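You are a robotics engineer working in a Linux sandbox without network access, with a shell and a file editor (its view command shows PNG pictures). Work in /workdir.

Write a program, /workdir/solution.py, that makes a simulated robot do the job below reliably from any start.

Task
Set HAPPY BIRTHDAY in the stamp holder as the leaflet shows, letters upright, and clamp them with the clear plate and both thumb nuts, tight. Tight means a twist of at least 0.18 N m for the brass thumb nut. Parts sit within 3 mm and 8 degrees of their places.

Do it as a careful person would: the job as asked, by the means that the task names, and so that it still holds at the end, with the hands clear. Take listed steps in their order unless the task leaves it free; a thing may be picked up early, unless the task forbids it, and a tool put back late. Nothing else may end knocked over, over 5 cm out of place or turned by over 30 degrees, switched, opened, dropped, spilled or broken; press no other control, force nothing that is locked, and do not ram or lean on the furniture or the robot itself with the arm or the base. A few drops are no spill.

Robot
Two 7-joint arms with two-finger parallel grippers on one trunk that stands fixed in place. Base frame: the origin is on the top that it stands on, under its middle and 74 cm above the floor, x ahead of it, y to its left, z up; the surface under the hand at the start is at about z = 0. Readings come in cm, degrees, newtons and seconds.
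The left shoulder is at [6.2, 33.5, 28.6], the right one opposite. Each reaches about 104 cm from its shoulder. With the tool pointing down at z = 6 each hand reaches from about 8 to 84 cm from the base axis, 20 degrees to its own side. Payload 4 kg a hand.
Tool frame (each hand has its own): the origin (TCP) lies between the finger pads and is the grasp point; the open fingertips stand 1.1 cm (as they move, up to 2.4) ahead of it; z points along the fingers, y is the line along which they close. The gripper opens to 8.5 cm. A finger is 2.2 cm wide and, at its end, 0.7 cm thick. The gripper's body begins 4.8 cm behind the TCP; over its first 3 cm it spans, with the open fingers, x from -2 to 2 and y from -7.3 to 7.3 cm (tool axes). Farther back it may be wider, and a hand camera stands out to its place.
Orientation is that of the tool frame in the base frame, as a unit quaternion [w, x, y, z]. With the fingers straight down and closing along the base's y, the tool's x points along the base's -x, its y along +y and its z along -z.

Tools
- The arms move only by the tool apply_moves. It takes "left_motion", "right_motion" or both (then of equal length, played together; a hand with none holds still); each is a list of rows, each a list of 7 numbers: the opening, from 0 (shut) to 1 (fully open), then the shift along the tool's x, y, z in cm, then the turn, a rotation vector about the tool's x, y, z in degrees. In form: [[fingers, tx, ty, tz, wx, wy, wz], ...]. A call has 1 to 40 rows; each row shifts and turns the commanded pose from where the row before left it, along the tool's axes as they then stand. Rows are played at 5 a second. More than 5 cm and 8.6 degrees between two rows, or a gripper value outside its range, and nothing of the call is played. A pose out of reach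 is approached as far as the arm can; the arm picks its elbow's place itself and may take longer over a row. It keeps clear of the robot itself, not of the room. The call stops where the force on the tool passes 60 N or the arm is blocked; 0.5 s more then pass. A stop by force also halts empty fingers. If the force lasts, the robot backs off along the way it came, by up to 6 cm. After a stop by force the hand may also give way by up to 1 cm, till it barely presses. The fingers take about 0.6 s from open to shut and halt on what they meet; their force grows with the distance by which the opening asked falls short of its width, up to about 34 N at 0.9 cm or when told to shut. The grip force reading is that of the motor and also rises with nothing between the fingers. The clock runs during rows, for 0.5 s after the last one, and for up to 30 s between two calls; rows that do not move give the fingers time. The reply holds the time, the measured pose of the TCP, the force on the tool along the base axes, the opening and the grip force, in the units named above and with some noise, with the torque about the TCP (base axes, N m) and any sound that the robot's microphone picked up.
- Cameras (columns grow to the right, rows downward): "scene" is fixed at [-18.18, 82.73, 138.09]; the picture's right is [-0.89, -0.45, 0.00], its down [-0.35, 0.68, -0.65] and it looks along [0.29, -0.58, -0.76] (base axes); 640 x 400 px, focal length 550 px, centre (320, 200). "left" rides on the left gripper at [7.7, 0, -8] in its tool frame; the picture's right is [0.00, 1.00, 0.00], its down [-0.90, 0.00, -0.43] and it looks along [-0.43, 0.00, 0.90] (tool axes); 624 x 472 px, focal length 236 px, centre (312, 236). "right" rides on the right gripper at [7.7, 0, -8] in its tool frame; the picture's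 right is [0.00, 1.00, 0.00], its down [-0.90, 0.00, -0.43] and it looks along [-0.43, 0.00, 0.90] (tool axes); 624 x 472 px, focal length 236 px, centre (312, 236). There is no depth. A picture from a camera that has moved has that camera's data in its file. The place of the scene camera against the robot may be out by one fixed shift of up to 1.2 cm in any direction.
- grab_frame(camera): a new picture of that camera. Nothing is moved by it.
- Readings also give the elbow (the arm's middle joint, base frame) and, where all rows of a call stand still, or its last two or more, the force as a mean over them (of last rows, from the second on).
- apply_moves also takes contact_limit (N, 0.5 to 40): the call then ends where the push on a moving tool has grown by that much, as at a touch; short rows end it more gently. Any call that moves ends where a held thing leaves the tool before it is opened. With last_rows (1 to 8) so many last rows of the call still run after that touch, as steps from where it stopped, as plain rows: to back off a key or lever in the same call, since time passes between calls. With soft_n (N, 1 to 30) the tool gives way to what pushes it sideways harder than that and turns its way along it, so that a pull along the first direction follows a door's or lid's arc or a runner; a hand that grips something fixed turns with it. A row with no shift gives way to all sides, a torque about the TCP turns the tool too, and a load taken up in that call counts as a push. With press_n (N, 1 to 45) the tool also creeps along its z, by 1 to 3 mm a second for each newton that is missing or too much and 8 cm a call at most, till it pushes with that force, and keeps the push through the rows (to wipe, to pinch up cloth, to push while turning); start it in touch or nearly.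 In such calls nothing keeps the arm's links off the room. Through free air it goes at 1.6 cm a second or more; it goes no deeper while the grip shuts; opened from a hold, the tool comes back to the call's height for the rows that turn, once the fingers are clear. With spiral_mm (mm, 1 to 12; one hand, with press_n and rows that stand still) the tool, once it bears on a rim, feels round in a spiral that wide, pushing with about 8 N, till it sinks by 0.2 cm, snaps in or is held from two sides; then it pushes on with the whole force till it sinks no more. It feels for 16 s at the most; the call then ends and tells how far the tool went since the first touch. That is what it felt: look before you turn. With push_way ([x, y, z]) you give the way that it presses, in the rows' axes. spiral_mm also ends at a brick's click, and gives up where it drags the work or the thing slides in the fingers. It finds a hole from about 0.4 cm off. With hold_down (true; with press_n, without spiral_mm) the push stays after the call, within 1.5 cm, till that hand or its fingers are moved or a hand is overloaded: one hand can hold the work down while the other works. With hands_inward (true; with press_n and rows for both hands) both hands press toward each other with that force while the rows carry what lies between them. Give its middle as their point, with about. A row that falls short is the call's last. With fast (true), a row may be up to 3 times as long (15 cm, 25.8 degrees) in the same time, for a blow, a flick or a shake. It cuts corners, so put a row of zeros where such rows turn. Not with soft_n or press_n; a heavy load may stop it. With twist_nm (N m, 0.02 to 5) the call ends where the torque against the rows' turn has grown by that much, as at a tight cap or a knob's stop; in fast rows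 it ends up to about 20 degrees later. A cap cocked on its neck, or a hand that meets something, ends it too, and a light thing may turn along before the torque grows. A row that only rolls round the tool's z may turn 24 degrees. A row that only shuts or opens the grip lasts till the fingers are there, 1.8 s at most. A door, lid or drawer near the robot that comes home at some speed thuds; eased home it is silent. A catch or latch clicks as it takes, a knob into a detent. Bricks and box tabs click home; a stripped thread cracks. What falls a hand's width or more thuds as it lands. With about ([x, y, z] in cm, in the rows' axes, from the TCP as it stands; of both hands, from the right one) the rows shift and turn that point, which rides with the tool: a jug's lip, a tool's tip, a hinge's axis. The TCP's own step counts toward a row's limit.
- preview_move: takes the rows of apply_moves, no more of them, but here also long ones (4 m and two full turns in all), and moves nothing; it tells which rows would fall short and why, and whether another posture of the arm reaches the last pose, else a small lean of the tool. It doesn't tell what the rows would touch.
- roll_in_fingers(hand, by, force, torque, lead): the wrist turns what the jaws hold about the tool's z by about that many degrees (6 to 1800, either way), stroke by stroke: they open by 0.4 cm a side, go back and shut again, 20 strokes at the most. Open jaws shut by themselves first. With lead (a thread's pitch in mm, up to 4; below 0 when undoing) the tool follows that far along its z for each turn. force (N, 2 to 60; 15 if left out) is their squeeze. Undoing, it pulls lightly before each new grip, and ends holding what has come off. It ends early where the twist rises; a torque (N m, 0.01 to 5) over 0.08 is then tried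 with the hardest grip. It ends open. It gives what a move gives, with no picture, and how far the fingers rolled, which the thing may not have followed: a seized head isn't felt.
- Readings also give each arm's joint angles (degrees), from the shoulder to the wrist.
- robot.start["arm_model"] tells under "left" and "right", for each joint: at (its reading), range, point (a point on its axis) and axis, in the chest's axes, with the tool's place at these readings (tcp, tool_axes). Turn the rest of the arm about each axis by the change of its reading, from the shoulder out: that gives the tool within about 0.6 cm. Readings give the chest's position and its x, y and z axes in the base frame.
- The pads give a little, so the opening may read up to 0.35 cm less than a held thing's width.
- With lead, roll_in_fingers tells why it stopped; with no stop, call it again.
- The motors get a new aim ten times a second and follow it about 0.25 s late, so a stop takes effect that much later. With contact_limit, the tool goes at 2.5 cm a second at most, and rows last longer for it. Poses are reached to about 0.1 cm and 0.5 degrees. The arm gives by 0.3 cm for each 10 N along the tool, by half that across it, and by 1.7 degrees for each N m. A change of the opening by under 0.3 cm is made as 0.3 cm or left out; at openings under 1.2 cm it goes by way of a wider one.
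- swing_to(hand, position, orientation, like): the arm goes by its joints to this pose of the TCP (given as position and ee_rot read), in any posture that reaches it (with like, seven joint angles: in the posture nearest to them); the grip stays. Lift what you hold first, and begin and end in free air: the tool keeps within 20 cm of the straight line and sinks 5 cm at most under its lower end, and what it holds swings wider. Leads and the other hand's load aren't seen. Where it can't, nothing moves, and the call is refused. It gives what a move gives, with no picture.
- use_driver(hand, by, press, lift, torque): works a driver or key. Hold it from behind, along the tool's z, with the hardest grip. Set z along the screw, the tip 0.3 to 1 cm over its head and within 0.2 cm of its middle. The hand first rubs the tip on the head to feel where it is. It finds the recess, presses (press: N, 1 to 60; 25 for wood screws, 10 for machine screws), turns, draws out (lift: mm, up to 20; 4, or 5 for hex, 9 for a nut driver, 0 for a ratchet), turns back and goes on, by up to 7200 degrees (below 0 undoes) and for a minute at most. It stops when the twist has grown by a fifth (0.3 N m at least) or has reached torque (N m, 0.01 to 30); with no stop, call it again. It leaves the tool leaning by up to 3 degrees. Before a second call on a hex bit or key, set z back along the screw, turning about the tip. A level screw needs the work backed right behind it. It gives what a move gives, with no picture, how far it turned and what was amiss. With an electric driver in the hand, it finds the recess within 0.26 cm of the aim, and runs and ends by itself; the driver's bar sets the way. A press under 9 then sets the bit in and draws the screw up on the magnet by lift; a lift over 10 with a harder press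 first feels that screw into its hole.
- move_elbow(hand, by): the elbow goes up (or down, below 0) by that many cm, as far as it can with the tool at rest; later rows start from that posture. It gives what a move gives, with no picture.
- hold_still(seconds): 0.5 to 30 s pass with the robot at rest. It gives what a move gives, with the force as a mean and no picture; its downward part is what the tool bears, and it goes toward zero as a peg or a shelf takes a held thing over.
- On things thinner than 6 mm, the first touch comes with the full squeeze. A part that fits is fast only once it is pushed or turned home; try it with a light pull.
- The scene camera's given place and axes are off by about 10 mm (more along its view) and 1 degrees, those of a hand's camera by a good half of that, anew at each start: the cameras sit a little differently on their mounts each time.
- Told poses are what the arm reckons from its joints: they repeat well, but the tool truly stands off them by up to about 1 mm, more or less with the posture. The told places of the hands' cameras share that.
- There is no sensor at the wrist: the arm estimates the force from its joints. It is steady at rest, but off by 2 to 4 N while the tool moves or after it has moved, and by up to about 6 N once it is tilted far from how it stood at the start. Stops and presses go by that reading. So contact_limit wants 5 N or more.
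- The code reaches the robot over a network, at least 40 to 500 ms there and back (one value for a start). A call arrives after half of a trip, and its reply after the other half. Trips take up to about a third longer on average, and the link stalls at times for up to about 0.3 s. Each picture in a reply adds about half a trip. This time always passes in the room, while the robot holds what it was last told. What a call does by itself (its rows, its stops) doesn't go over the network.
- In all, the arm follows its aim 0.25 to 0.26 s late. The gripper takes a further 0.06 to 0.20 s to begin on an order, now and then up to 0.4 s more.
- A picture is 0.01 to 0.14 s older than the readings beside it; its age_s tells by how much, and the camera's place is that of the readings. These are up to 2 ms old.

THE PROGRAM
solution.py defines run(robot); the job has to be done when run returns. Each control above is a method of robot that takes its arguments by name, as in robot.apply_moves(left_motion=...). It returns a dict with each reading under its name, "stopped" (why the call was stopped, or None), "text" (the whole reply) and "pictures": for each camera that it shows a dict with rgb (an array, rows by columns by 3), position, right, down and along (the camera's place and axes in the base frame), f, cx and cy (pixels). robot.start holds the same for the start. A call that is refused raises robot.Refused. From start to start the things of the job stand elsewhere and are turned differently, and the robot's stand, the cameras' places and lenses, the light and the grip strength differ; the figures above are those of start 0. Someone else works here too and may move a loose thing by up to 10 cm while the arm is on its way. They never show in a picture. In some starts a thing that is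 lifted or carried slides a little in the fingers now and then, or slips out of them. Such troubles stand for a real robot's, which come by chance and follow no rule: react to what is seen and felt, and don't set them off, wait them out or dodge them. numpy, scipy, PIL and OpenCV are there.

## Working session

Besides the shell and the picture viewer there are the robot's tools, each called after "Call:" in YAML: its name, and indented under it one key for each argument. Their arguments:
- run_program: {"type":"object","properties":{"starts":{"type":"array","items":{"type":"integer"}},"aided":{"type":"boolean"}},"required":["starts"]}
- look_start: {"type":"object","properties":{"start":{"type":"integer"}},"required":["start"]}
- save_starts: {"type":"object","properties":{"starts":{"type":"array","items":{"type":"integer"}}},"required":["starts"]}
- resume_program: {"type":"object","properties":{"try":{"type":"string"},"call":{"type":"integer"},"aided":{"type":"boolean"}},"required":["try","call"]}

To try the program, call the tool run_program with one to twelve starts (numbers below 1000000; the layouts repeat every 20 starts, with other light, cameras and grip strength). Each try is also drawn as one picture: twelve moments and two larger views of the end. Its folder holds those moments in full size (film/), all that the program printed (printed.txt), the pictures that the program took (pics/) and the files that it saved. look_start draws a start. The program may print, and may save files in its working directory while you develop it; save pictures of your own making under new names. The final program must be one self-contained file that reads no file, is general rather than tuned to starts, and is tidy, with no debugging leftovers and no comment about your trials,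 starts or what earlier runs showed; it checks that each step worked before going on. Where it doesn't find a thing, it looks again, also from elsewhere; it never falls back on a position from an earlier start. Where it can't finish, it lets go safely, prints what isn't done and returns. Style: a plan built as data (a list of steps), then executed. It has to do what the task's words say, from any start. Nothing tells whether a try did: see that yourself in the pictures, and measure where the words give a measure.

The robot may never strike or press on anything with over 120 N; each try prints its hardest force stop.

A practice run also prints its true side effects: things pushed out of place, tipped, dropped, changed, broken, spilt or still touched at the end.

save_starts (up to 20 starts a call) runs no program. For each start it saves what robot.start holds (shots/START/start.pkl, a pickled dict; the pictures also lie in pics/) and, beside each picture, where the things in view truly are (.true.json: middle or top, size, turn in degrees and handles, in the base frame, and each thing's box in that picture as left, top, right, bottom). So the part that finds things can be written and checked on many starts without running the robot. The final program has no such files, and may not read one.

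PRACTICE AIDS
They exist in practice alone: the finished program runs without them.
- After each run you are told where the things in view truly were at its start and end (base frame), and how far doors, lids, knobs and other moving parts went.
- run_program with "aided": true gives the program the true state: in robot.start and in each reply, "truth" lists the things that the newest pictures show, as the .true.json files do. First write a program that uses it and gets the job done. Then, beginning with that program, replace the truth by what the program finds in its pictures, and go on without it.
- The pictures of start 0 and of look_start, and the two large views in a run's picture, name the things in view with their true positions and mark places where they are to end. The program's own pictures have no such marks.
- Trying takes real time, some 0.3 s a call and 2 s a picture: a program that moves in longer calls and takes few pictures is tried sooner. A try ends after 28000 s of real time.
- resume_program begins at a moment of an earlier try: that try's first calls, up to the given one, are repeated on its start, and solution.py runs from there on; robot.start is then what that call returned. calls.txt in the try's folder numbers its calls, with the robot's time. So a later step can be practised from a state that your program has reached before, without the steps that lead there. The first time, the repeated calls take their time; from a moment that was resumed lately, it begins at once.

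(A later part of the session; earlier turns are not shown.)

Call:
run_program:
  starts: [6020,6021,6022,6023,6025,6026,6031,6033,6035,6038]
  aided: true

```text
start 6020: the program ran to its end; ended at 1284 s after 710 calls; force stops 0; side effects: none; picture: runs/025_start6020/film.png
truly, at the start (base frame, cm): letter h peg middle [43.3, 11.2, 3.5], turned 52.0 degrees; letter a peg middle [48.4, -28.8, 3.5], turned 177.0 degrees; letter p peg middle [42.1, 7.0, 3.5], turned -93.0 degrees; letter p peg middle [41.3, -38.2, 3.5], turned 57.0 degrees; letter y peg middle [37.4, 21.4, 3.5], turned -169.0 degrees; letter b peg middle [37.7, -23.5, 3.5], turned -60.0 degrees; letter i peg middle [51.0, 11.1, 1.3], turned -1.0 degrees; letter r peg middle [46.1, -22.4, 3.5], turned 33.0 degrees; letter t peg middle [37.7, 7.1, 3.5], turned -100.0 degrees; letter h peg middle [39.8, -41.6, 3.5], turned 153.0 degrees; letter d peg middle [31.1, 25.5, 3.5], turned 164.0 degrees; letter a peg middle [33.1, -6.7, 3.5], turned -52.0 degrees; letter y peg middle [30.7, -27.4, 3.5], turned -50.0 degrees; clamp plate middle [38.5, -7.0, 4.0], turned -90.0 degrees; brass thumb nut middle [46.8, -5.3, 2.4], turned -175.0 degrees; brass thumb nut middle [46.7, -12.4, 2.4], turned -154.0 degrees
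truly, at the end (base frame, cm): letter h peg middle [25.1, -8.1, 3.6], turned -90.0 degrees; letter a peg middle [25.1, -12.1, 3.6], turned -90.0 degrees; letter p peg middle [29.0, -7.1, 3.6], turned -90.0 degrees; letter p peg middle [29.0, -9.1, 3.6], turned -90.0 degrees; letter y peg middle [25.1, -14.1, 3.6], turned -90.0 degrees; letter b peg middle [25.1, 0.1, 3.6], turned -90.0 degrees; letter i peg middle [25.1, -1.9, 3.6], turned 90.0 degrees; letter r peg middle [25.1, -4.0, 3.6], turned -90.0 degrees; letter t peg middle [25.1, -5.9, 3.6], turned -90.0 degrees; letter h peg middle [29.0, -3.0, 3.6], turned -90.0 degrees; letter d peg middle [25.1, -10.1, 3.6], turned -90.0 degrees; letter a peg middle [29.0, -5.1, 3.6], turned -90.0 degrees; letter y peg middle [29.0, -11.1, 3.6], turned -90.0 degrees; clamp plate middle [27.0, -7.1, 7.3], turned -89.0 degrees; brass thumb nut middle [27.0, 2.8, 7.6], turned -51.0 degrees; brass thumb nut middle [41.0, 9.1, 2.4], turned 142.0 degrees
76 DROP H at [4, 6, 11] -> [('h', [5.4, 9.7, 2.3], 90)]
[136] set letter 5, Y: the left hand did not get where it was sent: stopped in row 7 (left hand): the held thing 
197 DROP fallen peg at [14, 25, 11] -> [('y', [13.9, 24.1, 2.3], 90)]
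351 DROP H at [7, 8, 11] -> [('h', [11.8, 13.3, 3.5], 0)]
464 DROP nut at [0, 10, 9] -> [('thumb', [0.1, 9.8, 7.8], 0)]
[473] run the left nut down onto the plate: the left hand did not get where it was sent: stopped in row 2 (left hand): the held thing 
500 DROP nut at [0, 10, 11] -> [('thumb', [0.1, 9.8, 7.8], 0), ('thumb', [7.6, 6.9, 2.7], 43)]
[509] run the left nut down onto the plate: the nut does not go over the stud
577 DROP nut at [14, 14, 11] -> [('thumb', [-0.0, 9.6, 7.6], 0), ('thumb', [15.0, 12.5, 2.8], 90)]
604 DROP fallen nut at [16, 12, 11] -> []
673 DROP nut at [11, 12, 11] -> [('thumb', [-0.0, 9.6, 7.6], 0), ('thumb', [14.8, 12.9, 2.4], 0)]
[682] run the left nut down onto the plate: the nut does not go over the stud
Not done: run the left nut down onto the plate

start 6021: the program ran to its end; ended at 767 s after 483 calls; force stops 0; side effects: none; picture: runs/025_start6021/film.png
truly, at the start (base frame, cm): letter h peg middle [36.1, 14.2, 3.5], turned -75.0 degrees; letter a peg middle [45.8, -23.5, 2.5], turned 2.0 degrees; letter p peg middle [31.8, 6.9, 3.5], turned 161.0 degrees; letter p peg middle [26.9, -52.7, 0.8], turned 137.0 degrees; letter y peg middle [23.0, 28.7, 3.5], turned -149.0 degrees; letter b peg middle [33.6, -26.7, 3.5], turned -155.0 degrees; letter i peg middle [41.0, 21.7, 3.5], turned -174.0 degrees; letter r peg middle [40.3, -10.3, 3.5], turned 45.0 degrees; letter t peg middle [24.2, 6.4, 3.5], turned 162.0 degrees; letter h peg middle [26.5, -42.6, 3.5], turned -166.0 degrees; letter d peg middle [34.5, 19.0, 3.5], turned -131.0 degrees; letter a peg middle [41.6, -2.9, 3.5], turned -57.0 degrees; letter y peg middle [37.8, -25.6, 3.5], turned -159.0 degrees; clamp plate middle [33.5,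 -7.0, 4.0], turned -90.0 degrees; brass thumb nut middle [41.6, 14.7, 2.4], turned 108.0 degrees; brass thumb nut middle [41.6, -17.3, 2.4], turned -64.0 degrees
truly, at the end (base frame, cm): letter h peg middle [23.9, -3.0, 3.6], turned -90.0 degrees; letter a peg middle [20.1, -12.1, 3.6], turned -90.0 degrees; letter p peg middle [23.9, -7.0, 3.6], turned -90.0 degrees; letter p peg middle [24.0, -9.0, 3.6], turned -90.0 degrees; letter y peg middle [20.1, -14.0, 3.6], turned -90.0 degrees; letter b peg middle [20.1, -0.1, 3.6], turned -90.0 degrees; letter i peg middle [20.2, -2.1, 3.6], turned 90.0 degrees; letter r peg middle [20.1, -4.1, 3.6], turned -90.0 degrees; letter t peg middle [20.1, -6.0, 3.6], turned -89.0 degrees; letter h peg middle [20.1, -8.1, 3.6], turned -90.0 degrees; letter d peg middle [20.2, -10.0, 3.6], turned -90.0 degrees; letter a peg middle [23.9, -5.1, 3.6], turned -90.0 degrees; letter y peg middle [24.0, -11.0, 3.6], turned -90.0 degrees; clamp plate middle [33.4, -7.2, 4.0], turned -89.0 degrees; brass thumb nut middle [41.6, 14.7, 2.4], turned 108.0 degrees; brass thumb nut middle [41.6, -17.3, 2.4], turned -64.0 degrees
88 DROP A at [16, 3, 11] -> [('a', [16.8, 2.6, 2.3], 90)]
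268 DROP R at [8, 0, 11] -> [('r', [6.1, 1.2, 2.3], 90)]
458 DROP plate at [11, 0, 6] -> [('plate', [11.4, -0.1, 4.0], 0)]
[468] lay the plate over the studs: there was no room to grasp the plate
[483] lay the plate over the studs: there was no room to grasp the plate
[483] lay the plate over the studs: there was no room to grasp the plate
[483] lay the plate over the studs: there was no room to grasp the plate
[483] lay the plate over the studs: there was no room to grasp the plate
[483] lay the plate over the studs: there was no room to grasp the plate
[483] lay the plate over the studs: there was no room to grasp the plate
Not done: lay the plate over the studs

start 6022: the program ran to its end; ended at 795 s after 512 calls; force stops 0; side effects: none; picture: runs/025_start6022/film.png
truly, at the start (base frame, cm): letter h peg middle [38.2, 20.1, 3.5], turned 157.0 degrees; letter a peg middle [40.8, -23.7, 3.5], turned 170.0 degrees; letter p peg middle [27.5, 20.0, 3.7], turned -90.0 degrees; letter p peg middle [30.4, -35.9, 3.5], turned -72.0 degrees; letter y peg middle [30.3, 38.6, 3.5], turned 10.0 degrees; letter b peg middle [29.8, -15.4, 3.5], turned 94.0 degrees; letter i peg middle [47.4, 28.7, 3.5], turned 163.0 degrees; letter r peg middle [45.2, -14.3, 3.5], turned -21.0 degrees; letter t peg middle [32.9, -0.4, 3.5], turned -70.0 degrees; letter h peg middle [46.6, -25.9, 3.5], turned 42.0 degrees; letter d peg middle [42.5, 26.2, 3.5], turned -115.0 degrees; letter a peg middle [31.3, 19.9, 3.5], turned -144.0 degrees; letter y peg middle [32.8, -4.0, 3.5], turned 69.0 degrees; clamp plate middle [38.5, 3.0, 4.0], turned -90.0 degrees; brass thumb nut middle [45.3, 15.4, 2.4], turned -151.0 degrees; brass thumb nut middle [44.5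, -7.4, 2.4], turned 162.0 degrees
truly, at the end (base frame, cm): letter h peg middle [29.0, 7.0, 3.6], turned -90.0 degrees; letter a peg middle [28.9, 5.0, 3.6], turned -90.0 degrees; letter p peg middle [28.9, 3.0, 3.6], turned -93.0 degrees; letter p peg middle [28.8, 1.0, 3.7], turned -90.0 degrees; letter y peg middle [25.2, -4.0, 3.6], turned -90.0 degrees; letter b peg middle [25.2, 10.0, 3.6], turned -90.0 degrees; letter i peg middle [25.1, 8.0, 3.6], turned 90.0 degrees; letter r peg middle [25.1, 6.0, 3.6], turned -90.0 degrees; letter t peg middle [25.1, 4.0, 3.6], turned -90.0 degrees; letter h peg middle [25.1, 2.0, 3.6], turned -90.0 degrees; letter d peg middle [25.1, 0.1, 3.6], turned -90.0 degrees; letter a peg middle [25.1, -2.0, 3.6], turned -91.0 degrees; letter y peg middle [28.8, -1.0, 3.7], turned -90.0 degrees; clamp plate middle [32.4, 2.7, 4.8], turned -93.0 degrees; brass thumb nut middle [45.3, 15.4, 2.4], turned -151.0 degrees; brass thumb nut middle [44.5, -7.4, 2.4], turned 162.0 degrees
127 DROP Y at [2, 2, 11] -> [('y', [1.3, 9.7, 4.0], 90)]
210 DROP H at [16, -24, 11] -> [('y', [1.3, 9.7, 4.0], 90), ('h', [18.1, -28.9, 2.3], 90)]
413 DROP plate at [0, 0, 11] -> [('plate', [5.4, -0.2, 4.8], 51)]
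[413] lay the plate over the studs: the plate is no longer where it was seen
[416] lay the plate over the studs: no plate is in sight
lost

start 6023: the program ran to its end; ended at 507 s after 338 calls; force stops 0; side effects: none; picture: runs/025_start6023/film.png
truly, at the start (base frame, cm): letter h peg middle [31.6, 21.3, 3.5], turned -99.0 degrees; letter a peg middle [35.4, -27.7, 3.5], turned -155.0 degrees; letter p peg middle [38.7, 17.6, 3.5], turned 127.0 degrees; letter p peg middle [36.5, -22.0, 3.5], turned -14.0 degrees; letter y peg middle [24.9, 30.4, 3.5], turned 84.0 degrees; letter b peg middle [28.0, 8.6, 3.5], turned -89.0 degrees; letter i peg middle [43.1, 25.1, 3.5], turned -115.0 degrees; letter r peg middle [35.9, -6.8, 3.5], turned -37.0 degrees; letter t peg middle [39.5, 22.5, 3.5], turned -99.0 degrees; letter h peg middle [25.9, -28.5, 3.5], turned -164.0 degrees; letter d peg middle [43.0, 16.4, 3.5], turned -75.0 degrees; letter a peg middle [40.4, 8.3, 3.5], turned 34.0 degrees; letter y peg middle [26.3, -5.6, 3.5], turned 33.0 degrees; clamp plate middle [33.5, 8.0, 4.0], turned -90.0 degrees; brass thumb nut middle [26.4, 23.0, 2.4], turned -117.0 degrees; brass thumb nut middle [39.7, 4.1, 2.4], turned 4.0 degrees
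truly, at the end (base frame, cm): letter h peg middle [23.8, 12.0, 3.6], turned -90.0 degrees; letter a peg middle [23.9, 9.9, 3.6], turned -90.0 degrees; letter p peg middle [23.9, 6.0, 3.6], turned -91.0 degrees; letter p peg middle [23.9, 8.0, 3.6], turned -90.0 degrees; letter y peg middle [24.9, 30.4, 3.5], turned 84.0 degrees; letter b peg middle [20.0, 15.0, 3.6], turned -90.0 degrees; letter i peg middle [20.1, 13.0, 3.6], turned -90.0 degrees; letter r peg middle [20.1, 11.0, 3.6], turned -90.0 degrees; letter t peg middle [22.0, 9.3, 5.1], turned -87.0 degrees; letter h peg middle [25.9, -28.5, 3.5], turned -164.0 degrees; letter d peg middle [43.0, 16.4, 3.5], turned -75.0 degrees; letter a peg middle [40.4, 8.3, 3.5], turned 34.0 degrees; letter y peg middle [23.9, 4.0, 3.6], turned -90.0 degrees; clamp plate middle [33.5, 8.0, 4.0], turned -90.0 degrees; brass thumb nut middle [26.4, 23.0, 2.4], turned -117.0 degrees; brass thumb nut middle [39.7, 4.1, 2.4], turned 4.0 degrees
98 DROP P at [7, 4, 11] -> [('p', [9.3, 1.5, 3.7], 90)]
208 DROP B at [1, 5, 11] -> [('b', [7.6, 2.0, 3.0], 55)]
273 DROP R at [3, -3, 11] -> [('r', [7.2, -4.9, 3.0], 61)]
329 DROP T at [-2, 0, 8] -> [('t', [-0.0, 1.3, 5.2], 33)]
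[338] set letter 9, T: there was no room to grasp the T
[338] set letter 9, T: there was no room to grasp the T
[338] set letter 9, T: there was no room to grasp the T
[338] set letter 9, T: there was no room to grasp the T
[338] set letter 9, T: there was no room to grasp the T
[338] set letter 9, T: there was no room to grasp the T
[338] set letter 9, T: there was no room to grasp the T
Not done: set letter 9, T

start 6025: the program ran to its end; ended at 846 s after 577 calls; force stops 0; side effects: none; picture: runs/025_start6025/film.png
truly, at the start (base frame, cm): letter h peg middle [41.1, 27.7, 3.5], turned -149.0 degrees; letter a peg middle [49.9, -16.6, 2.0], turned -179.0 degrees; letter p peg middle [43.8, 10.1, 3.5], turned -127.0 degrees; letter p peg middle [26.3, -27.8, 3.5], turned -121.0 degrees; letter y peg middle [37.6, 40.7, 3.5], turned 158.0 degrees; letter b peg middle [46.2, -1.1, 3.5], turned -128.0 degrees; letter i peg middle [40.9, 38.8, 3.5], turned -33.0 degrees; letter r peg middle [33.7, -5.5, 3.5], turned -54.0 degrees; letter t peg middle [26.1, 21.7, 3.5], turned 8.0 degrees; letter h peg middle [40.8, -16.1, 3.5], turned 25.0 degrees; letter d peg middle [43.7, 33.6, 3.5], turned -151.0 degrees; letter a peg middle [44.4, 13.6, 3.5], turned 156.0 degrees; letter y peg middle [27.5, -9.0, 3.7], turned -90.0 degrees; clamp plate middle [38.5, 8.0, 4.0], turned -90.0 degrees; brass thumb nut middle [46.9, 24.6, 2.4], turned -167.0 degrees; brass thumb nut middle [46.8, -12.4, 2.4], turned -154.0 degrees
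truly, at the end (base frame, cm): letter h peg middle [25.2, 7.0, 3.6], turned -90.0 degrees; letter a peg middle [29.0, 10.0, 3.6], turned -90.0 degrees; letter p peg middle [28.9, 8.0, 3.6], turned -90.0 degrees; letter p peg middle [28.9, 6.0, 3.6], turned -90.0 degrees; letter y peg middle [25.1, 1.1, 3.6], turned -90.0 degrees; letter b peg middle [25.2, 15.1, 3.6], turned -90.0 degrees; letter i peg middle [25.1, 13.0, 3.6], turned -90.0 degrees; letter r peg middle [25.1, 11.0, 3.6], turned -90.0 degrees; letter t peg middle [25.1, 9.0, 3.6], turned -90.0 degrees; letter h peg middle [28.8, 12.1, 3.6], turned -90.0 degrees; letter d peg middle [25.1, 5.0, 3.6], turned -90.0 degrees; letter a peg middle [25.1, 3.0, 3.6], turned -94.0 degrees; letter y peg middle [28.9, 4.0, 3.6], turned -90.0 degrees; clamp plate middle [38.5, 8.8, 4.0], turned -91.0 degrees; brass thumb nut middle [46.9, 24.6, 2.4], turned -167.0 degrees; brass thumb nut middle [46.8, -12.4, 2.4], turned -154.0 degrees
87 DROP A at [7, 3, 11] -> [('a', [7.7, 2.9, 3.6], 18)]
[97] set letter 2, A: the A is no longer where it was seen
171 DROP B at [19, -9, 11] -> [('b', [19.0, -9.1, 3.5], 0), ('a', [7.7, 2.9, 3.5], 19)]
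243 DROP H at [-2, -2, 11] -> [('h', [-6.4, -2.8, 2.3], 90), ('a', [7.7, 3.0, 3.5], 26)]
[341] set letter 12, A: the fingers did not close on the fallen peg
410 DROP fallen peg at [7, 2, 11] -> [('a', [5.8, 5.5, 2.3], 90)]
[420] set letter 12, A: the arm can't follow the planned path
474 DROP Y at [3, 9, 11] -> [('y', [7.4, 12.6, 2.3], 90)]
[525] lay the plate over the studs: the plate is no longer where it was seen
553 DROP plate at [11, 1, 11] -> [('plate', [11.5, 0.7, 4.0], 0)]
[562] lay the plate over the studs: there was no room to grasp the plate
[577] lay the plate over the studs: there was no room to grasp the plate
[577] lay the plate over the studs: there was no room to grasp the plate
[577] lay the plate over the studs: there was no room to grasp the plate
[577] lay the plate over the studs: there was no room to grasp the plate
[577] lay the plate over the studs: there was no room to grasp the plate
Not done: lay the plate over the studs

start 6026: the program ran to its end; ended at 925 s after 563 calls; force stops 0; side effects: none; picture: runs/025_start6026/film.png
truly, at the start (base frame, cm): letter h peg middle [33.1, 0.6, 3.5], turned -44.0 degrees; letter a peg middle [47.3, -22.5, 3.5], turned 16.0 degrees; letter p peg middle [45.2, 14.6, 3.5], turned 29.0 degrees; letter p peg middle [29.5, -33.0, 3.5], turned -30.0 degrees; letter y peg middle [31.5, 34.4, 2.3], turned -169.0 degrees; letter b peg middle [27.5, -18.6, 3.7], turned -90.0 degrees; letter i peg middle [25.6, 36.5, 3.5], turned 87.0 degrees; letter r peg middle [32.9, 8.8, 3.5], turned -94.0 degrees; letter t peg middle [44.8, 1.8, 3.5], turned 120.0 degrees; letter h peg middle [48.5, -10.5, 3.5], turned 57.0 degrees; letter d peg middle [37.6, 33.4, 3.5], turned -19.0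 degrees; letter a peg middle [46.2, 23.9, 3.5], turned 163.0 degrees; letter y peg middle [43.6, -8.0, 3.5], turned -16.0 degrees; clamp plate middle [38.5, 3.0, 4.0], turned -90.0 degrees; brass thumb nut middle [43.5, 18.5, 2.4], turned 94.0 degrees; brass thumb nut middle [38.6, -17.2, 2.4], turned -179.0 degrees
truly, at the end (base frame, cm): letter h peg middle [25.1, 1.9, 3.6], turned -90.0 degrees; letter a peg middle [29.0, 5.0, 3.6], turned -90.0 degrees; letter p peg middle [28.9, 3.0, 3.6], turned -90.0 degrees; letter p peg middle [29.0, 0.9, 3.6], turned -90.0 degrees; letter y peg middle [25.1, -4.0, 3.6], turned -90.0 degrees; letter b peg middle [25.2, 10.0, 3.6], turned -90.0 degrees; letter i peg middle [25.1, 8.0, 3.6], turned 90.0 degrees; letter r peg middle [25.1, 6.0, 3.6], turned -90.0 degrees; letter t peg middle [25.1, 3.9, 3.6], turned -90.0 degrees; letter h peg middle [28.9, 6.9, 3.6], turned -90.0 degrees; letter d peg middle [25.1, 0.0, 3.6], turned -90.0 degrees; letter a peg middle [25.2, -2.0, 3.6], turned -90.0 degrees; letter y peg middle [28.9, -1.1, 3.6], turned -90.0 degrees; clamp plate middle [38.6, 3.1, 4.0], turned -90.0 degrees; brass thumb nut middle [43.5, 18.5, 2.4], turned 94.0 degrees; brass thumb nut middle [38.6, -17.2, 2.4], turned -179.0 degrees
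75 DROP H at [5, 0, 11] -> [('h', [5.5, -2.2, 3.6], 24)]
108 DROP A at [2, 2, 8] -> [('h', [5.5, -2.2, 3.6], 24), ('a', [2.1, 1.9, 3.9], 11)]
243 DROP T at [-1, 0, 11] -> [('h', [5.7, -3.0, 2.9], 60), ('t', [-9.3, 0.2, 2.3], 90)]
[341] set letter 11, D: the left hand did not get where it was sent: stopped in row 1 (left hand): the held thing 
367 DROP D at [1, 4, 11] -> [('d', [2.2, 8.0, 5.2], 0)]
409 DROP A at [16, 24, 6] -> [('a', [16.0, 23.9, 3.5], 0)]
[430] set letter 13, Y: the fingers did not close on the fallen peg
[447] set letter 13, Y: the left hand did not get where it was sent: stopped in row 7 (left hand): the held thing 
[531] lay the plate over the studs: the left hand did not get where it was sent: stopped in row 5 (left hand): the held thing 
[548] lay the plate over the studs: there was no room to grasp the plate
[563] lay the plate over the studs: there was no room to grasp the plate
[563] lay the plate over the studs: there was no room to grasp the plate
[563] lay the plate over the studs: there was no room to grasp the plate
[563] lay the plate over the studs: there was no room to grasp the plate
[563] lay the plate over the studs: there was no room to grasp the plate
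[563] lay the plate over the studs: there was no room to grasp the plate
Not done: lay the plate over the studs

start 6031: the program ran to its end; ended at 1106 s after 640 calls; force stops 0; side effects: none; picture: runs/025_start6031/film.png
truly, at the start (base frame, cm): letter h peg middle [32.9, 11.3, 3.5], turned 174.0 degrees; letter a peg middle [37.5, -38.4, 3.5], turned -131.0 degrees; letter p peg middle [26.4, 11.7, 2.3], turned -171.0 degrees; letter p peg middle [25.9, -35.0, 3.5], turned 39.0 degrees; letter y peg middle [35.6, 27.8, 3.5], turned 13.0 degrees; letter b peg middle [41.6, -15.0, 3.5], turned 105.0 degrees; letter i peg middle [35.6, 35.9, 3.5], turned 145.0 degrees; letter r peg middle [41.9, -5.9, 3.5], turned 62.0 degrees; letter t peg middle [36.9, 17.0, 3.5], turned 69.0 degrees; letter h peg middle [37.3, -26.8, 3.5], turned -161.0 degrees; letter d peg middle [26.8, 37.8, 3.5], turned -5.0 degrees; letter a peg middle [41.4, 5.6, 3.5], turned 33.0 degrees; letter y peg middle [25.7, -22.2, 3.5], turned 137.0 degrees; clamp plate middle [33.5, -2.0, 4.0], turned -90.0 degrees; brass thumb nut middle [41.3, 14.0, 2.4], turned 79.0 degrees; brass thumb nut middle [33.4, -20.4, 2.4], turned 28.0 degrees
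truly, at the end (base frame, cm): letter h peg middle [23.9, 2.0, 3.6], turned -90.0 degrees; letter a peg middle [24.0, -0.1, 3.6], turned -90.0 degrees; letter p peg middle [23.9, -3.9, 3.6], turned -90.0 degrees; letter p peg middle [23.9, -2.0, 3.6], turned -91.0 degrees; letter y peg middle [24.0, -5.9, 3.6], turned -90.0 degrees; letter b peg middle [20.1, 5.0, 3.6], turned -90.0 degrees; letter i peg middle [20.1, 3.1, 3.6], turned 90.0 degrees; letter r peg middle [20.2, 1.0, 3.6], turned -90.0 degrees; letter t peg middle [20.2, -1.0, 3.6], turned -90.0 degrees; letter h peg middle [20.2, -3.0, 3.6], turned -90.0 degrees; letter d peg middle [20.1, -4.9, 3.6], turned -90.0 degrees; letter a peg middle [20.2, -7.0, 3.6], turned -90.0 degrees; letter y peg middle [20.2, -9.0, 3.6], turned -90.0 degrees; clamp plate middle [33.7, -2.2, 4.0], turned -90.0 degrees; brass thumb nut middle [41.3, 14.0, 2.4], turned 79.0 degrees; brass thumb nut middle [33.4, -20.4, 2.4], turned 28.0 degrees
173 DROP B at [19, -13, 11] -> [('b', [17.1, -14.9, 2.3], 90)]
[182] set letter 6, B: the fingers did not close on the fallen peg
307 DROP I at [8, 25, 11] -> [('i', [10.5, 30.9, 3.5], 0)]
337 DROP R at [10, -1, 11] -> [('r', [5.6, -0.0, 2.3], 90)]
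436 DROP T at [7, 11, 11] -> [('t', [7.4, 14.0, 2.9], 61)]
513 DROP A at [15, 5, 11] -> [('a', [19.4, 3.3, 2.3], 90)]
[522] set letter 12, A: the arm can't follow the planned path
615 DROP plate at [12, 0, 11] -> [('plate', [11.6, -0.2, 4.0], 0)]
[625] lay the plate over the studs: there was no room to grasp the plate
[640] lay the plate over the studs: there was no room to grasp the plate
[640] lay the plate over the studs: there was no room to grasp the plate
[640] lay the plate over the studs: there was no room to grasp the plate
[640] lay the plate over the studs: there was no room to grasp the plate
[640] lay the plate over the studs: there was no room to grasp the plate
[640] lay the plate over the studs: there was no room to grasp the plate
Not done: lay the plate over the studs

start 6033: the program ran to its end; ended at 1132 s after 713 calls; force stops 0; side effects: none; picture: runs/025_start6033/film.png
truly, at the start (base frame, cm): letter h peg middle [33.7, 18.2, 3.5], turned 18.0 degrees; letter a peg middle [24.2, -32.0, 3.5], turned -170.0 degrees; letter p peg middle [22.5, 20.0, 3.7], turned -90.0 degrees; letter p peg middle [34.1, -27.6, 3.5], turned 64.0 degrees; letter y peg middle [30.0, 42.7, 3.5], turned 15.0 degrees; letter b peg middle [41.6, -2.5, 3.5], turned -123.0 degrees; letter i peg middle [22.2, 37.2, 3.5], turned 170.0 degrees; letter r peg middle [41.9, -12.1, 3.5], turned 174.0 degrees; letter t peg middle [26.0, 18.5, 3.5], turned 2.0 degrees; letter h peg middle [37.8, -23.3, 3.5], turned -121.0 degrees; letter d peg middle [35.5, 39.9, 3.5], turned -154.0 degrees; letter a peg middle [39.7, 24.8, 3.5], turned 110.0 degrees; letter y peg middle [22.5, -14.0, 3.7], turned -90.0 degrees; clamp plate middle [33.5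, 3.0, 4.0], turned -90.0 degrees; brass thumb nut middle [41.7, 9.0, 2.4], turned -115.0 degrees; brass thumb nut middle [40.4, 2.5, 2.4], turned 172.0 degrees
truly, at the end (base frame, cm): letter h peg middle [23.9, 7.0, 3.6], turned -90.0 degrees; letter a peg middle [20.1, -2.1, 3.6], turned -90.0 degrees; letter p peg middle [24.0, 0.9, 3.6], turned -90.0 degrees; letter y peg middle [20.2, -4.1, 3.6], turned -89.0 degrees; letter b peg middle [20.1, 10.0, 3.6], turned -90.0 degrees; letter i peg middle [20.1, 8.0, 3.6], turned 90.0 degrees; letter r peg middle [20.1, 6.0, 3.6], turned -89.0 degrees; letter t peg middle [20.0, 4.0, 3.6], turned -90.0 degrees; letter h peg middle [20.1, 2.0, 3.6], turned -90.0 degrees; letter d peg middle [20.1, 0.0, 3.6], turned -90.0 degrees; letter a peg middle [23.9, 5.0, 3.6], turned -90.0 degrees; letter y peg middle [24.0, -1.1, 3.6], turned -90.0 degrees; clamp plate middle [22.1, 2.9, 7.3], turned -90.0 degrees; brass thumb nut middle [21.9, 12.8, 7.7], turned -113.0 degrees; brass thumb nut middle [41.3, -14.9, 2.4], turned 123.0 degrees; letter k peg middle [29.5, -18.6, 3.7], turned -90.0 degrees
88 DROP A at [16, 20, 11] -> [('a', [16.8, 20.6, 3.5], 0)]
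158 DROP B at [9, 1, 11] -> [('b', [15.9, 0.2, 2.4], 90)]
271 DROP T at [2, 9, 11] -> [('t', [5.1, 12.4, 2.4], 90)]
350 DROP A at [2, -35, 11] -> [('a', [1.8, -34.9, 3.4], 0)]
424 DROP nut at [18, 0, 11] -> [('thumb', [18.4, -0.5, 2.3], 0)]
444 DROP nut at [0, -10, 9] -> [('thumb', [-5.9, -22.4, 2.3], 180)]
[453] run the right nut down onto the plate: the fingers did not close on the fallen nut
497 DROP fallen nut at [14, -14, 5] -> []
[507] run the right nut down onto the plate: the fingers did not close on the fallen nut
599 DROP nut at [0, -10, 11] -> [('thumb', [17.0, -15.0, 2.3], 180)]
[608] run the right nut down onto the plate: the fingers did not close on the fallen nut
704 DROP nut at [19, -18, 11] -> [('thumb', [19.1, -18.0, 2.3], 0)]
Not done: run the right nut down onto the plate

start 6035: the program ran to its end; ended at 820 s after 507 calls; force stops 0; side effects: none; picture: runs/025_start6035/film.png
truly, at the start (base frame, cm): letter h peg middle [37.0, 12.2, 3.5], turned -155.0 degrees; letter a peg middle [36.6, -42.3, 3.5], turned 78.0 degrees; letter p peg middle [27.6, -20.9, 3.5], turned 150.0 degrees; letter p peg middle [42.2, -40.0, 3.5], turned -87.0 degrees; letter y peg middle [38.6, 15.8, 3.5], turned -169.0 degrees; letter b peg middle [44.1, -13.0, 3.5], turned 87.0 degrees; letter i peg middle [43.7, 27.0, 3.5], turned -64.0 degrees; letter r peg middle [37.4, -21.7, 3.5], turned 125.0 degrees; letter t peg middle [27.5, 14.6, 3.7], turned -90.0 degrees; letter h peg middle [38.8, -38.5, 3.5], turned -66.0 degrees; letter d peg middle [28.2, 32.3, 3.5], turned 173.0 degrees; letter a peg middle [31.8, 11.5, 3.5], turned 92.0 degrees; letter y peg middle [37.5, -25.9, 3.5], turned 67.0 degrees; clamp plate middle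 [38.5, -7.0, 4.0], turned -90.0 degrees; brass thumb nut middle [45.5, -6.2, 2.4], turned -66.0 degrees; brass thumb nut middle [44.1, -26.1, 2.4], turned -126.0 degrees
truly, at the end (base frame, cm): letter h peg middle [25.1, -8.1, 3.6], turned -90.0 degrees; letter a peg middle [28.9, -5.1, 3.6], turned -90.0 degrees; letter p peg middle [28.9, -7.1, 3.6], turned -90.0 degrees; letter p peg middle [28.9, -9.1, 3.6], turned -90.0 degrees; letter y peg middle [25.1, -14.1, 3.6], turned -90.0 degrees; letter b peg middle [25.1, 0.0, 3.6], turned -90.0 degrees; letter i peg middle [25.1, -2.0, 3.6], turned -90.0 degrees; letter r peg middle [25.1, -4.1, 3.6], turned -90.0 degrees; letter t peg middle [25.0, -6.0, 3.6], turned -90.0 degrees; letter h peg middle [28.8, -3.1, 3.6], turned -90.0 degrees; letter d peg middle [25.1, -10.1, 3.6], turned -90.0 degrees; letter a peg middle [25.0, -12.1, 3.6], turned -90.0 degrees; letter y peg middle [28.9, -11.1, 3.6], turned -90.0 degrees; clamp plate middle [38.8, -6.9, 4.0], turned -90.0 degrees; brass thumb nut middle [46.0, 8.9, 2.4], turned -67.0 degrees; brass thumb nut middle [44.1, -26.1, 2.4], turned -126.0 degrees
76 DROP H at [9, 17, 11] -> [('h', [10.6, 21.9, 2.3], 90), ('y', [14.2, 23.5, 2.3], 90)]
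120 DROP P at [7, -13, 11] -> [('p', [3.9, -13.8, 2.3], 90)]
162 DROP fallen peg at [16, -28, 11] -> [('p', [16.8, -28.8, 2.3], 90)]
214 DROP Y at [9, -16, 11] -> [('y', [13.3, -17.6, 2.3], 90)]
461 DROP plate at [12, 0, 11] -> [('plate', [11.8, 0.2, 4.0], 0)]
[471] lay the plate over the studs: there was no room to grasp the plate
[507] lay the plate over the studs: there was no room to grasp the plate
[507] lay the plate over the studs: there was no room to grasp the plate
[507] lay the plate over the studs: there was no room to grasp the plate
[507] lay the plate over the studs: there was no room to grasp the plate
[507] lay the plate over the studs: there was no room to grasp the plate
[507] lay the plate over the studs: there was no room to grasp the plate
Not done: lay the plate over the studs

start 6038: the program ran to its end; ended at 418 s after 288 calls; force stops 0; side effects: none; picture: runs/025_start6038/film.png
truly, at the start (base frame, cm): letter h peg middle [33.1, 10.5, 3.5], turned 28.0 degrees; letter a peg middle [25.9, -32.5, 3.5], turned 106.0 degrees; letter p peg middle [30.0, 19.0, 3.5], turned -177.0 degrees; letter p peg middle [39.6, -22.2, 3.5], turned -175.0 degrees; letter y peg middle [41.4, 31.8, 3.5], turned -11.0 degrees; letter b peg middle [45.7, -7.3, 3.5], turned 137.0 degrees; letter i peg middle [31.5, 33.2, 3.5], turned -26.0 degrees; letter r peg middle [32.9, -2.2, 3.5], turned -157.0 degrees; letter t peg middle [33.2, 7.3, 3.5], turned 110.0 degrees; letter h peg middle [39.4, -30.3, 3.5], turned 15.0 degrees; letter d peg middle [30.9, 27.1, 3.5], turned -169.0 degrees; letter a peg middle [43.9, 16.2, 3.5], turned 101.0 degrees; letter y peg middle [40.9, -18.0, 3.5], turned 11.0 degrees; clamp plate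 middle [38.5, 3.0, 4.0], turned -90.0 degrees; brass thumb nut middle [46.5, 10.6, 2.4], turned -87.0 degrees; brass thumb nut middle [46.3, -17.1, 2.4], turned 158.0 degrees
truly, at the end (base frame, cm): letter h peg middle [28.9, 7.1, 3.6], turned -90.0 degrees; letter a peg middle [25.1, -2.0, 3.6], turned -90.0 degrees; letter p peg middle [28.8, 1.0, 3.6], turned -90.0 degrees; letter p peg middle [28.9, 3.0, 3.6], turned -90.0 degrees; letter y peg middle [28.9, -1.0, 3.6], turned -90.0 degrees; letter b peg middle [25.1, 10.1, 3.6], turned -90.0 degrees; letter i peg middle [25.1, 8.0, 3.6], turned -90.0 degrees; letter r peg middle [25.2, 6.0, 3.6], turned -90.0 degrees; letter t peg middle [25.1, 4.0, 3.6], turned -90.0 degrees; letter h peg middle [25.2, 2.0, 3.6], turned -90.0 degrees; letter d peg middle [25.1, 0.0, 3.6], turned -90.0 degrees; letter a peg middle [28.8, 5.1, 3.6], turned -90.0 degrees; letter y peg middle [25.2, -4.0, 3.6], turned -90.0 degrees; clamp plate middle [34.9, 3.2, 3.7], turned -90.0 degrees; brass thumb nut middle [46.5, 10.6, 2.4], turned -87.0 degrees; letter n peg middle [27.5, -27.8, 3.7], turned -90.0 degrees
189 DROP H at [13, -33, 11] -> [('h', [12.5, -33.3, 3.5], 0)]
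264 DROP plate at [4, 0, 11] -> [('plate', [7.9, 0.1, 3.7], 12)]
[273] lay the plate over the studs: there was no room to grasp the plate
[288] lay the plate over the studs: there was no room to grasp the plate
[288] lay the plate over the studs: there was no room to grasp the plate
[288] lay the plate over the studs: there was no room to grasp the plate
[288] lay the plate over the studs: there was no room to grasp the plate
[288] lay the plate over the studs: there was no room to grasp the plate
[288] lay the plate over the studs: there was no room to grasp the plate
Not done: lay the plate over the studs
```

```bash
cd /workdir
cat lg.sh; for r in 6020 6026; do grep -n -B3 -A1 "held thing" runs/025_start$r/log.txt | grep -v '^[0-9]*-!!' | cut -c1-330; echo; done; export OMP_NUM_THREADS=1; python3 t_st.py 025_start6021 025_start6026 025_start6038 025_start6023
```

```text
#!/bin/bash
# lg.sh run from to [width]
awk -v a=$2 -v b=$3 '($1+0>=a && $1+0<=b){p=1} ($1+0>b){p=0} p' runs/$1/log.txt | grep -v " PIC " | sed -e 's/<set_letter//; s/<way_to_slot//; s/ fast=True//; s/contact_limit/cl/; s/; the commanded pose is now the measured one//; s/stopped in row/STOP/; s/ (right hand)//; s/ (left hand)//' | sed -e "s/head pan[^]]*] *|*//; s/hardest press.*far: [0-9]*//; s/the force on the tool changed.*got/touch/; s/look_from<//" | cut -c1-${4:-260}
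125-141 t224.7 mv take<set_letter left=6 contact_limit=9 -> [37.05, 21.44, 6.16] y11.3 l10.0 r-0.2 g2.60 F [-1.7, -0.3, 1.2] M0.10  J 38 35 31 120 -31 44 4
126-142 t226.3 mv grip<take<set_letter left=1 -> [37.03, 21.43, 6.21] y11.3 l10.0 r-0.2 g1.52 F [-1.9, -0.3, 1.6] M0.04  J 38 35 31 120 -31 44 4
127-143 t227.9 mv take<set_letter left=3 contact_limit=20 -> [37.04, 21.39, 8.23] y11.3 l10.0 r-0.2 g1.52 F [-0.1, 2.0, -0.1] M-0.12  J 41 32 34 119 -30 47 2
128:144 t230.1 mv travel<bring<set_letter left=17 -> [34.25, 10.01, 13.89] y39.0 l9.9 r0.2 g0.00 F [-1.0, -0.5, 0.8] M-0.03 stopped in row 7 (left hand): the held thing left the tool; the commanded pose is now the measured one J 62 27 42 115 -32 55 -40
129:!! [136] set letter 5, Y the left hand did not get where it was sent: stopped in row 7 (left hand): the held thing left the tool; the commanded pose is now the measured one
130--- trouble
--
433-476 PIC left look<look<take<start_nut<_only_start 122
434-477 t840.7 mv take<start_nut<_only_start left=5 contact_limit=9 -> [46.75, -12.25, 4.2] y-59.9 l0.3 r-0.0 g3.96 F [0.0, -0.1, 0.6] M0.02  J 41 57 -15 67 15 58 3
435-478 t842.1 mv grip<take<start_nut<_only_start left=1 -> [46.75, -12.24, 4.18] y-59.9 l0.3 r-0.0 g2.80 F [-0.1, -0.5, 0.9] M0.03  J 41 57 -15 67 15 58 3
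436:479 t843.8 mv take<start_nut<_only_start left=2 contact_limit=20 -> [46.72, -12.25, 6.16] y-60.0 l0.1 r0.1 g0.00 F [0.3, 0.6, -0.5] M-0.02 stopped in row 2 (left hand): the held thing left the tool; the commanded pose is now the measured one J 41 55 -15 67 14 60 3
437:!! [473] run the left nut down onto the plate the left hand did not get where it was sent: stopped in row 2 (left hand): the held thing left the tool; the commanded pose is now the measured one
438--- trouble

311-345 t585.5 mv take<set_letter left=5 contact_limit=9 -> [38.4, 33.19, 6.14] y-18.8 l10.1 r-0.2 g2.59 F [0.4, -0.5, -1.0] M0.09  J 18 33 22 120 -14 40 32
312-346 t586.9 mv grip<take<set_letter left=1 -> [38.4, 33.19, 6.17] y-18.9 l10.0 r-0.2 g1.51 F [0.4, -0.3, -0.7] M0.10  J 18 33 22 120 -13 40 32
313-347 t588.4 mv take<set_letter left=2 contact_limit=20 -> [38.38, 33.23, 8.13] y-18.8 l10.0 r-0.1 g1.43 F [-1.0, 0.5, -1.2] M0.07  J 19 31 23 119 -12 43 31
314:348 t589.2 mv travel<bring<set_letter left=15 -> [38.35, 33.18, 8.95] y-18.9 l10.0 r-0.3 g0.00 F [-0.9, 0.9, -0.8] M-0.01 stopped in row 1 (left hand): the held thing left the tool; the commanded pose is now the measured one J 21 30 25 118 -12 44 31
315:!! [341] set letter 11, D the left hand did not get where it was sent: stopped in row 1 (left hand): the held thing left the tool; the commanded pose is now the measured one
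316--- trouble
--
428-475 t780.7 mv take<stand_up<find<way_to_slot<set_letter left=7 contact_limit=9 -> [31.88, 35.25, 4.78] y-19.7 l30.1 r-0.0 g2.57 F [-0.9, -1.3, -1.0] M0.26  J 20 43 22 115 -6 53 26
429-476 t781.9 mv grip<take<stand_up<find<way_to_slot<set_letter left=1 -> [31.89, 35.24, 4.79] y-19.7 l30.0 r-0.0 g1.51 F [-0.7, -1.3, -0.7] M0.25  J 20 42 22 115 -6 53 26
430-477 t783.5 mv take<stand_up<find<way_to_slot<set_letter left=2 contact_limit=20 -> [31.91, 35.22, 6.83] y-19.7 l30.0 r-0.0 g1.51 F [-1.5, -0.3, -2.2] M0.18  J 20 40 23 115 -5 56 25
431:478 t785.8 mv travel<bring<put_down<stand_up<find<way_to_slot<set_letter left=16 -> [37.35, 33.16, 14.07] y-47.0 l30.0 r0.1 g0.00 F [-1.2, -1.2, -1.0] M0.17 stopped in row 7 (left hand): the held thing left the tool; the commanded pose is now the measured one J 29 33 20 106 8 67 33
432:!! [447] set letter 13, Y the left hand did not get where it was sent: stopped in row 7 (left hand): the held thing left the tool; the commanded pose is now the measured one
433--- trouble
--
485-536 t891.2 mv take<lay_plate left=5 contact_limit=9 -> [38.5, 3.02, 5.74] y-89.7 l0.2 r-0.2 g3.40 F [0.2, -1.8, -0.7] M0.08  J 46 38 5 106 -5 37 52
486-537 t892.5 mv grip<take<lay_plate left=1 -> [38.5, 3.03, 5.76] y-89.7 l0.2 r-0.2 g1.81 F [-0.1, -1.5, -0.7] M0.10  J 46 38 5 106 -5 37 52
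487-538 t894.1 mv take<lay_plate left=3 contact_limit=20 -> [38.52, 3.03, 7.79] y-89.7 l0.2 r-0.2 g1.81 F [-2.0, -0.7, -2.4] M-0.07  J 46 35 5 105 -5 40 51
488:539 t895.6 mv travel<bring<lay_plate left=8 -> [38.53, 3.01, 13.98] y-89.7 l0.2 r-0.2 g0.00 F [-1.5, -0.4, -0.5] M-0.04 stopped in row 5 (left hand): the held thing left the tool; the commanded pose is now the measured one J 48 29 7 102 -5 50 51
489:!! [531] lay the plate over the studs the left hand did not get where it was sent: stopped in row 5 (left hand): the held thing left the tool; the commanded pose is now the measured one
490--- trouble

025_start6021
   [('nut', [19.7, -10.3, 2.4], 0), ('nut', [19.6, 21.7, 2.4], 0), ('fallen peg', [11.5, 1.7, 4.8], 90), ('fallen peg', [11.6, -2.2, 4.7], 96), ('plate', [11.5, -0.2, 2.5], 0)] []
    room 0.2 left y-89 l0 r8 w1.5 g2.6 c0.00 by [11.5 -0.2  1. ] [ 1.8 10.   2.8]
    room 0.2 right y-89 l0 r8 w1.5 g2.6 c0.84 by [11.5 -0.2  1. ] [ 1.8 10.   2.8]
    picks 980
    room 0.17 left y-94 l15 r9 w1.5 g2.6 c0.30 by [11.5 -0.2  1. ] [ 1.8 10.   2.8]
    room 0.17 left y-94 l34 r9 w1.5 g2.6 c0.41 by [11.5 -0.2  1. ] [ 1.8 10.   2.8]
    picks 768
025_start6026
   [('nut', [16.6, 15.6, 2.4], 0), ('nut', [11.6, -20.1, 2.4], 0), ('fallen peg', [11.8, -1.8, 4.9], 92), ('fallen peg', [11.7, 2.2, 4.9], 89), ('fallen peg', [11.7, -3.8, 4.5], 173), ('plate', [11.6, 0.2, 2.5], 0)] []
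    room -0.07 left y33 l15 r-13 w4.1 g5.3 c1.16 by [11.6  0.2  1. ] [ 1.8 10.   2.8]
    room -0.07 right y33 l15 r-13 w4.1 g5.3 c1.15 by [11.6  0.2  1. ] [ 1.8 10.   2.8]
    picks 967
    room -0.06 right y148 l0 r-13 w4.1 g5.3 c1.52 by [11.6  0.2  1. ] [ 1.8 10.   2.8]
    room -0.06 left y-31 l0 r13 w4.1 g5.3 c1.08 by [11.6  0.2  1. ] [ 1.8 10.   2.8]
    picks 926
    room 0.15 left y94 l0 r0 w1.5 g2.6 c0.63 by [11.8 -1.8  1.7] [1.5 1.5 4. ]
    room 0.15 right y94 l0 r0 w1.5 g2.6 c0.00 by [11.8 -1.8  1.7] [1.5 1.5 4. ]
    picks 680
025_start6038
   [('nut', [19.4, 7.6, 2.3], 0), ('nut', [19.2, -20.2, 2.3], 0), ('fallen peg', [7.8, -2.4, 4.7], 92), ('fallen peg', [7.7, 1.7, 4.5], 87), ('plate', [8.1, 0.1, 2.3], 12)] []
    room -0.0 right y27 l0 r-24 w4.1 g5.3 c0.88 by [7.8 0.1 0.7] [ 1.8 10.   2.8]
    room -0.07 right y27 l0 r-24 w4.1 g5.3 c1.08 by [7.8 0.1 0.7] [ 1.8 10.   2.8]
    picks 1004
    room -0.07 left y-26 l0 r25 w4.1 g5.3 c1.08 by [7.8 0.1 0.7] [ 1.8 10.   2.8]
    room -0.27 left y-206 l14 r-25 w4.1 g5.3 c1.45 by [7.8 0.1 0.7] [ 1.8 10.   2.8]
    picks 1008
025_start6023
   [('nut', [17.7, -4.0, 2.3], 0), ('plate', [11.5, -0.1, 2.5], 0), ('nut', [4.4, 14.9, 2.4], 0), ('T', [1.1, 1.4, 5.2], 0)] []
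```

```bash
cd /workdir && for r in 6025 6026 6031 6033; do grep -B5 "^!!.*did not close" runs/025_start$r/log.txt | grep -v '^!!' | sed -e 's/<[a-z_<]*//' | cut -c1-170; echo; done
```

```text
370 t551.4 mv take right=5 contact_limit=9 -> [33.9, 10.1, 4.73] y19.9 l0.2 r-8.6 g5.28 F [-1.2, -0.9, -0.6] M0.03  J 58 48 -5 85 13 54 -50
371 t552.8 mv grip right=1 -> [33.97, 10.1, 4.99] y19.9 l0.0 r-8.7 g1.52 F [-1.9, -1.9, 2.9] M0.01  J 58 48 -5 85 13 54 -50
372 t554.1 mv grip right=1 -> [33.86, 10.05, 4.76] y19.9 l-0.0 r-8.6 g5.28 F [-1.6, -0.3, -0.3] M0.00  J 58 48 -5 85 13 54 -50
373 t555.3 mv take right=3 -> [33.96, 10.05, 8.19] y19.9 l-0.1 r-8.6 g5.28 F [-2.6, -1.0, -0.2] M-0.05  J 58 45 -5 84 12 58 -49
374 PIC right look 97

443 t739.2 mv take left=6 contact_limit=9 -> [32.12, 34.05, 4.59] y-21.6 l15.0 r-0.0 g5.32 F [-0.5, -1.1, 0.5] M0.20  J 23 35 28 128 -16 36 38
444 t740.8 mv grip left=1 -> [32.44, 34.99, 4.69] y-20.6 l15.1 r1.5 g1.49 F [1.2, 22.4, 3.7] M0.24  J 24 35 29 128 -16 36 37
445 t742.7 mv grip left=1 -> [32.44, 35.02, 4.68] y-20.7 l15.1 r1.6 g5.32 F [-2.3, -1.4, 0.1] M0.00  J 24 35 29 128 -16 36 37
446 t744.1 mv take left=3 -> [32.11, 34.05, 9.06] y-21.4 l14.9 r0.1 g5.32 F [-1.6, 0.0, -0.7] M-0.06  J 27 28 32 126 -11 44 34
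447 PIC left look 113

196 t331.1 mv take left=7 contact_limit=9 -> [38.1, -18.68, 4.72] y-122.4 l34.9 r0.1 g2.57 F [-2.4, -1.0, 2.1] M-0.12  J 68 75 -14 34 39 97 44
197 t332.3 mv grip left=1 -> [38.0, -18.76, 4.76] y-122.4 l35.0 r-0.3 g0.00 F [-2.3, 0.0, 1.2] M-0.19  J 68 76 -14 32 39 98 45
198 t333.7 mv grip left=1 -> [38.0, -18.76, 4.77] y-122.4 l35.0 r-0.3 g2.60 F [-2.3, -0.1, 1.1] M-0.20  J 68 76 -14 32 39 98 45
199 t335.3 mv take left=4 -> [38.03, -18.76, 10.66] y-122.4 l34.9 r-0.4 g2.60 F [-2.3, -0.9, 1.8] M-0.20  J 68 72 -14 30 39 103 48
200 PIC left look 54

463 t745.0 mv take right=7 contact_limit=9 -> [17.34, -19.08, 4.83] y22.3 l30.0 r0.0 g3.96 F [0.2, 0.9, -0.9] M0.19  J 30 38 -10 130 -4 42 -13
464 t746.2 mv grip right=1 -> [17.69, -18.87, 5.36] y22.3 l29.8 r0.1 g0.00 F [6.1, 4.4, 15.8] M-0.05  J 30 37 -10 129 -4 43 -14
465 t748.0 mv grip right=1 -> [17.71, -18.88, 5.38] y22.3 l29.8 r0.1 g4.00 F [0.1, 1.9, -0.6] M0.04  J 30 37 -10 129 -4 43 -13
466 t749.4 mv take right=4 -> [17.36, -19.1, 10.38] y22.3 l29.6 r0.2 g4.00 F [1.0, 1.6, -1.6] M0.05  J 29 28 -10 128 -5 53 -14
467 PIC right look 115
--
520 t850.7 mv take right=5 contact_limit=9 -> [36.39, -8.22, 4.27] y-66.9 l-60.1 r-0.2 g3.96 F [-1.6, 0.2, 1.2] M0.15  J 74 64 10 87 31 78 -153
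521 t851.9 mv grip right=1 -> [36.38, -8.21, 4.32] y-66.9 l-60.1 r-0.2 g0.00 F [-1.0, 0.6, 2.2] M0.22  J 74 64 10 87 31 78 -153
522 t853.1 mv grip right=1 -> [36.37, -8.22, 4.3] y-67.1 l-60.1 r-0.3 g4.00 F [-1.1, -0.4, 1.1] M0.23  J 74 64 10 87 31 78 -153
523 t854.3 mv take right=3 -> [36.37, -8.27, 7.71] y-66.8 l-60.1 r-0.2 g4.00 F [-0.9, -1.3, -0.3] M0.03  J 74 60 10 88 32 81 -151
524 PIC right look 131
--
625 t1008.7 mv grip right=1 -> [39.25, -9.96, 4.32] y-89.8 l-60.0 r0.2 g0.00 F [0.1, 1.8, 2.0] M-0.09  J 63 69 14 70 20 92 -151
626 t1009.9 mv grip right=1 -> [39.18, -10.04, 4.31] y-89.7 l-59.9 r0.2 g4.00 F [0.5, 0.2, 0.2] M-0.08  J 63 69 14 71 20 91 -151
627 t1010.8 move_elbow raise_elbow by=15 -> [39.18, -10.04, 4.31] y-89.7 l-59.9 r0.2 g4.00 F [0.5, 0.3, 0.3] M-0.07  J 63 69 14 71 20 91 -151
628 t1012.0 mv take right=3 -> [39.22, -9.97, 7.81] y-89.7 l-60.0 r-0.1 g4.00 F [-0.6, 0.4, -0.8] M-0.23  J 64 66 15 72 20 94 -149
629 PIC right look 158
```

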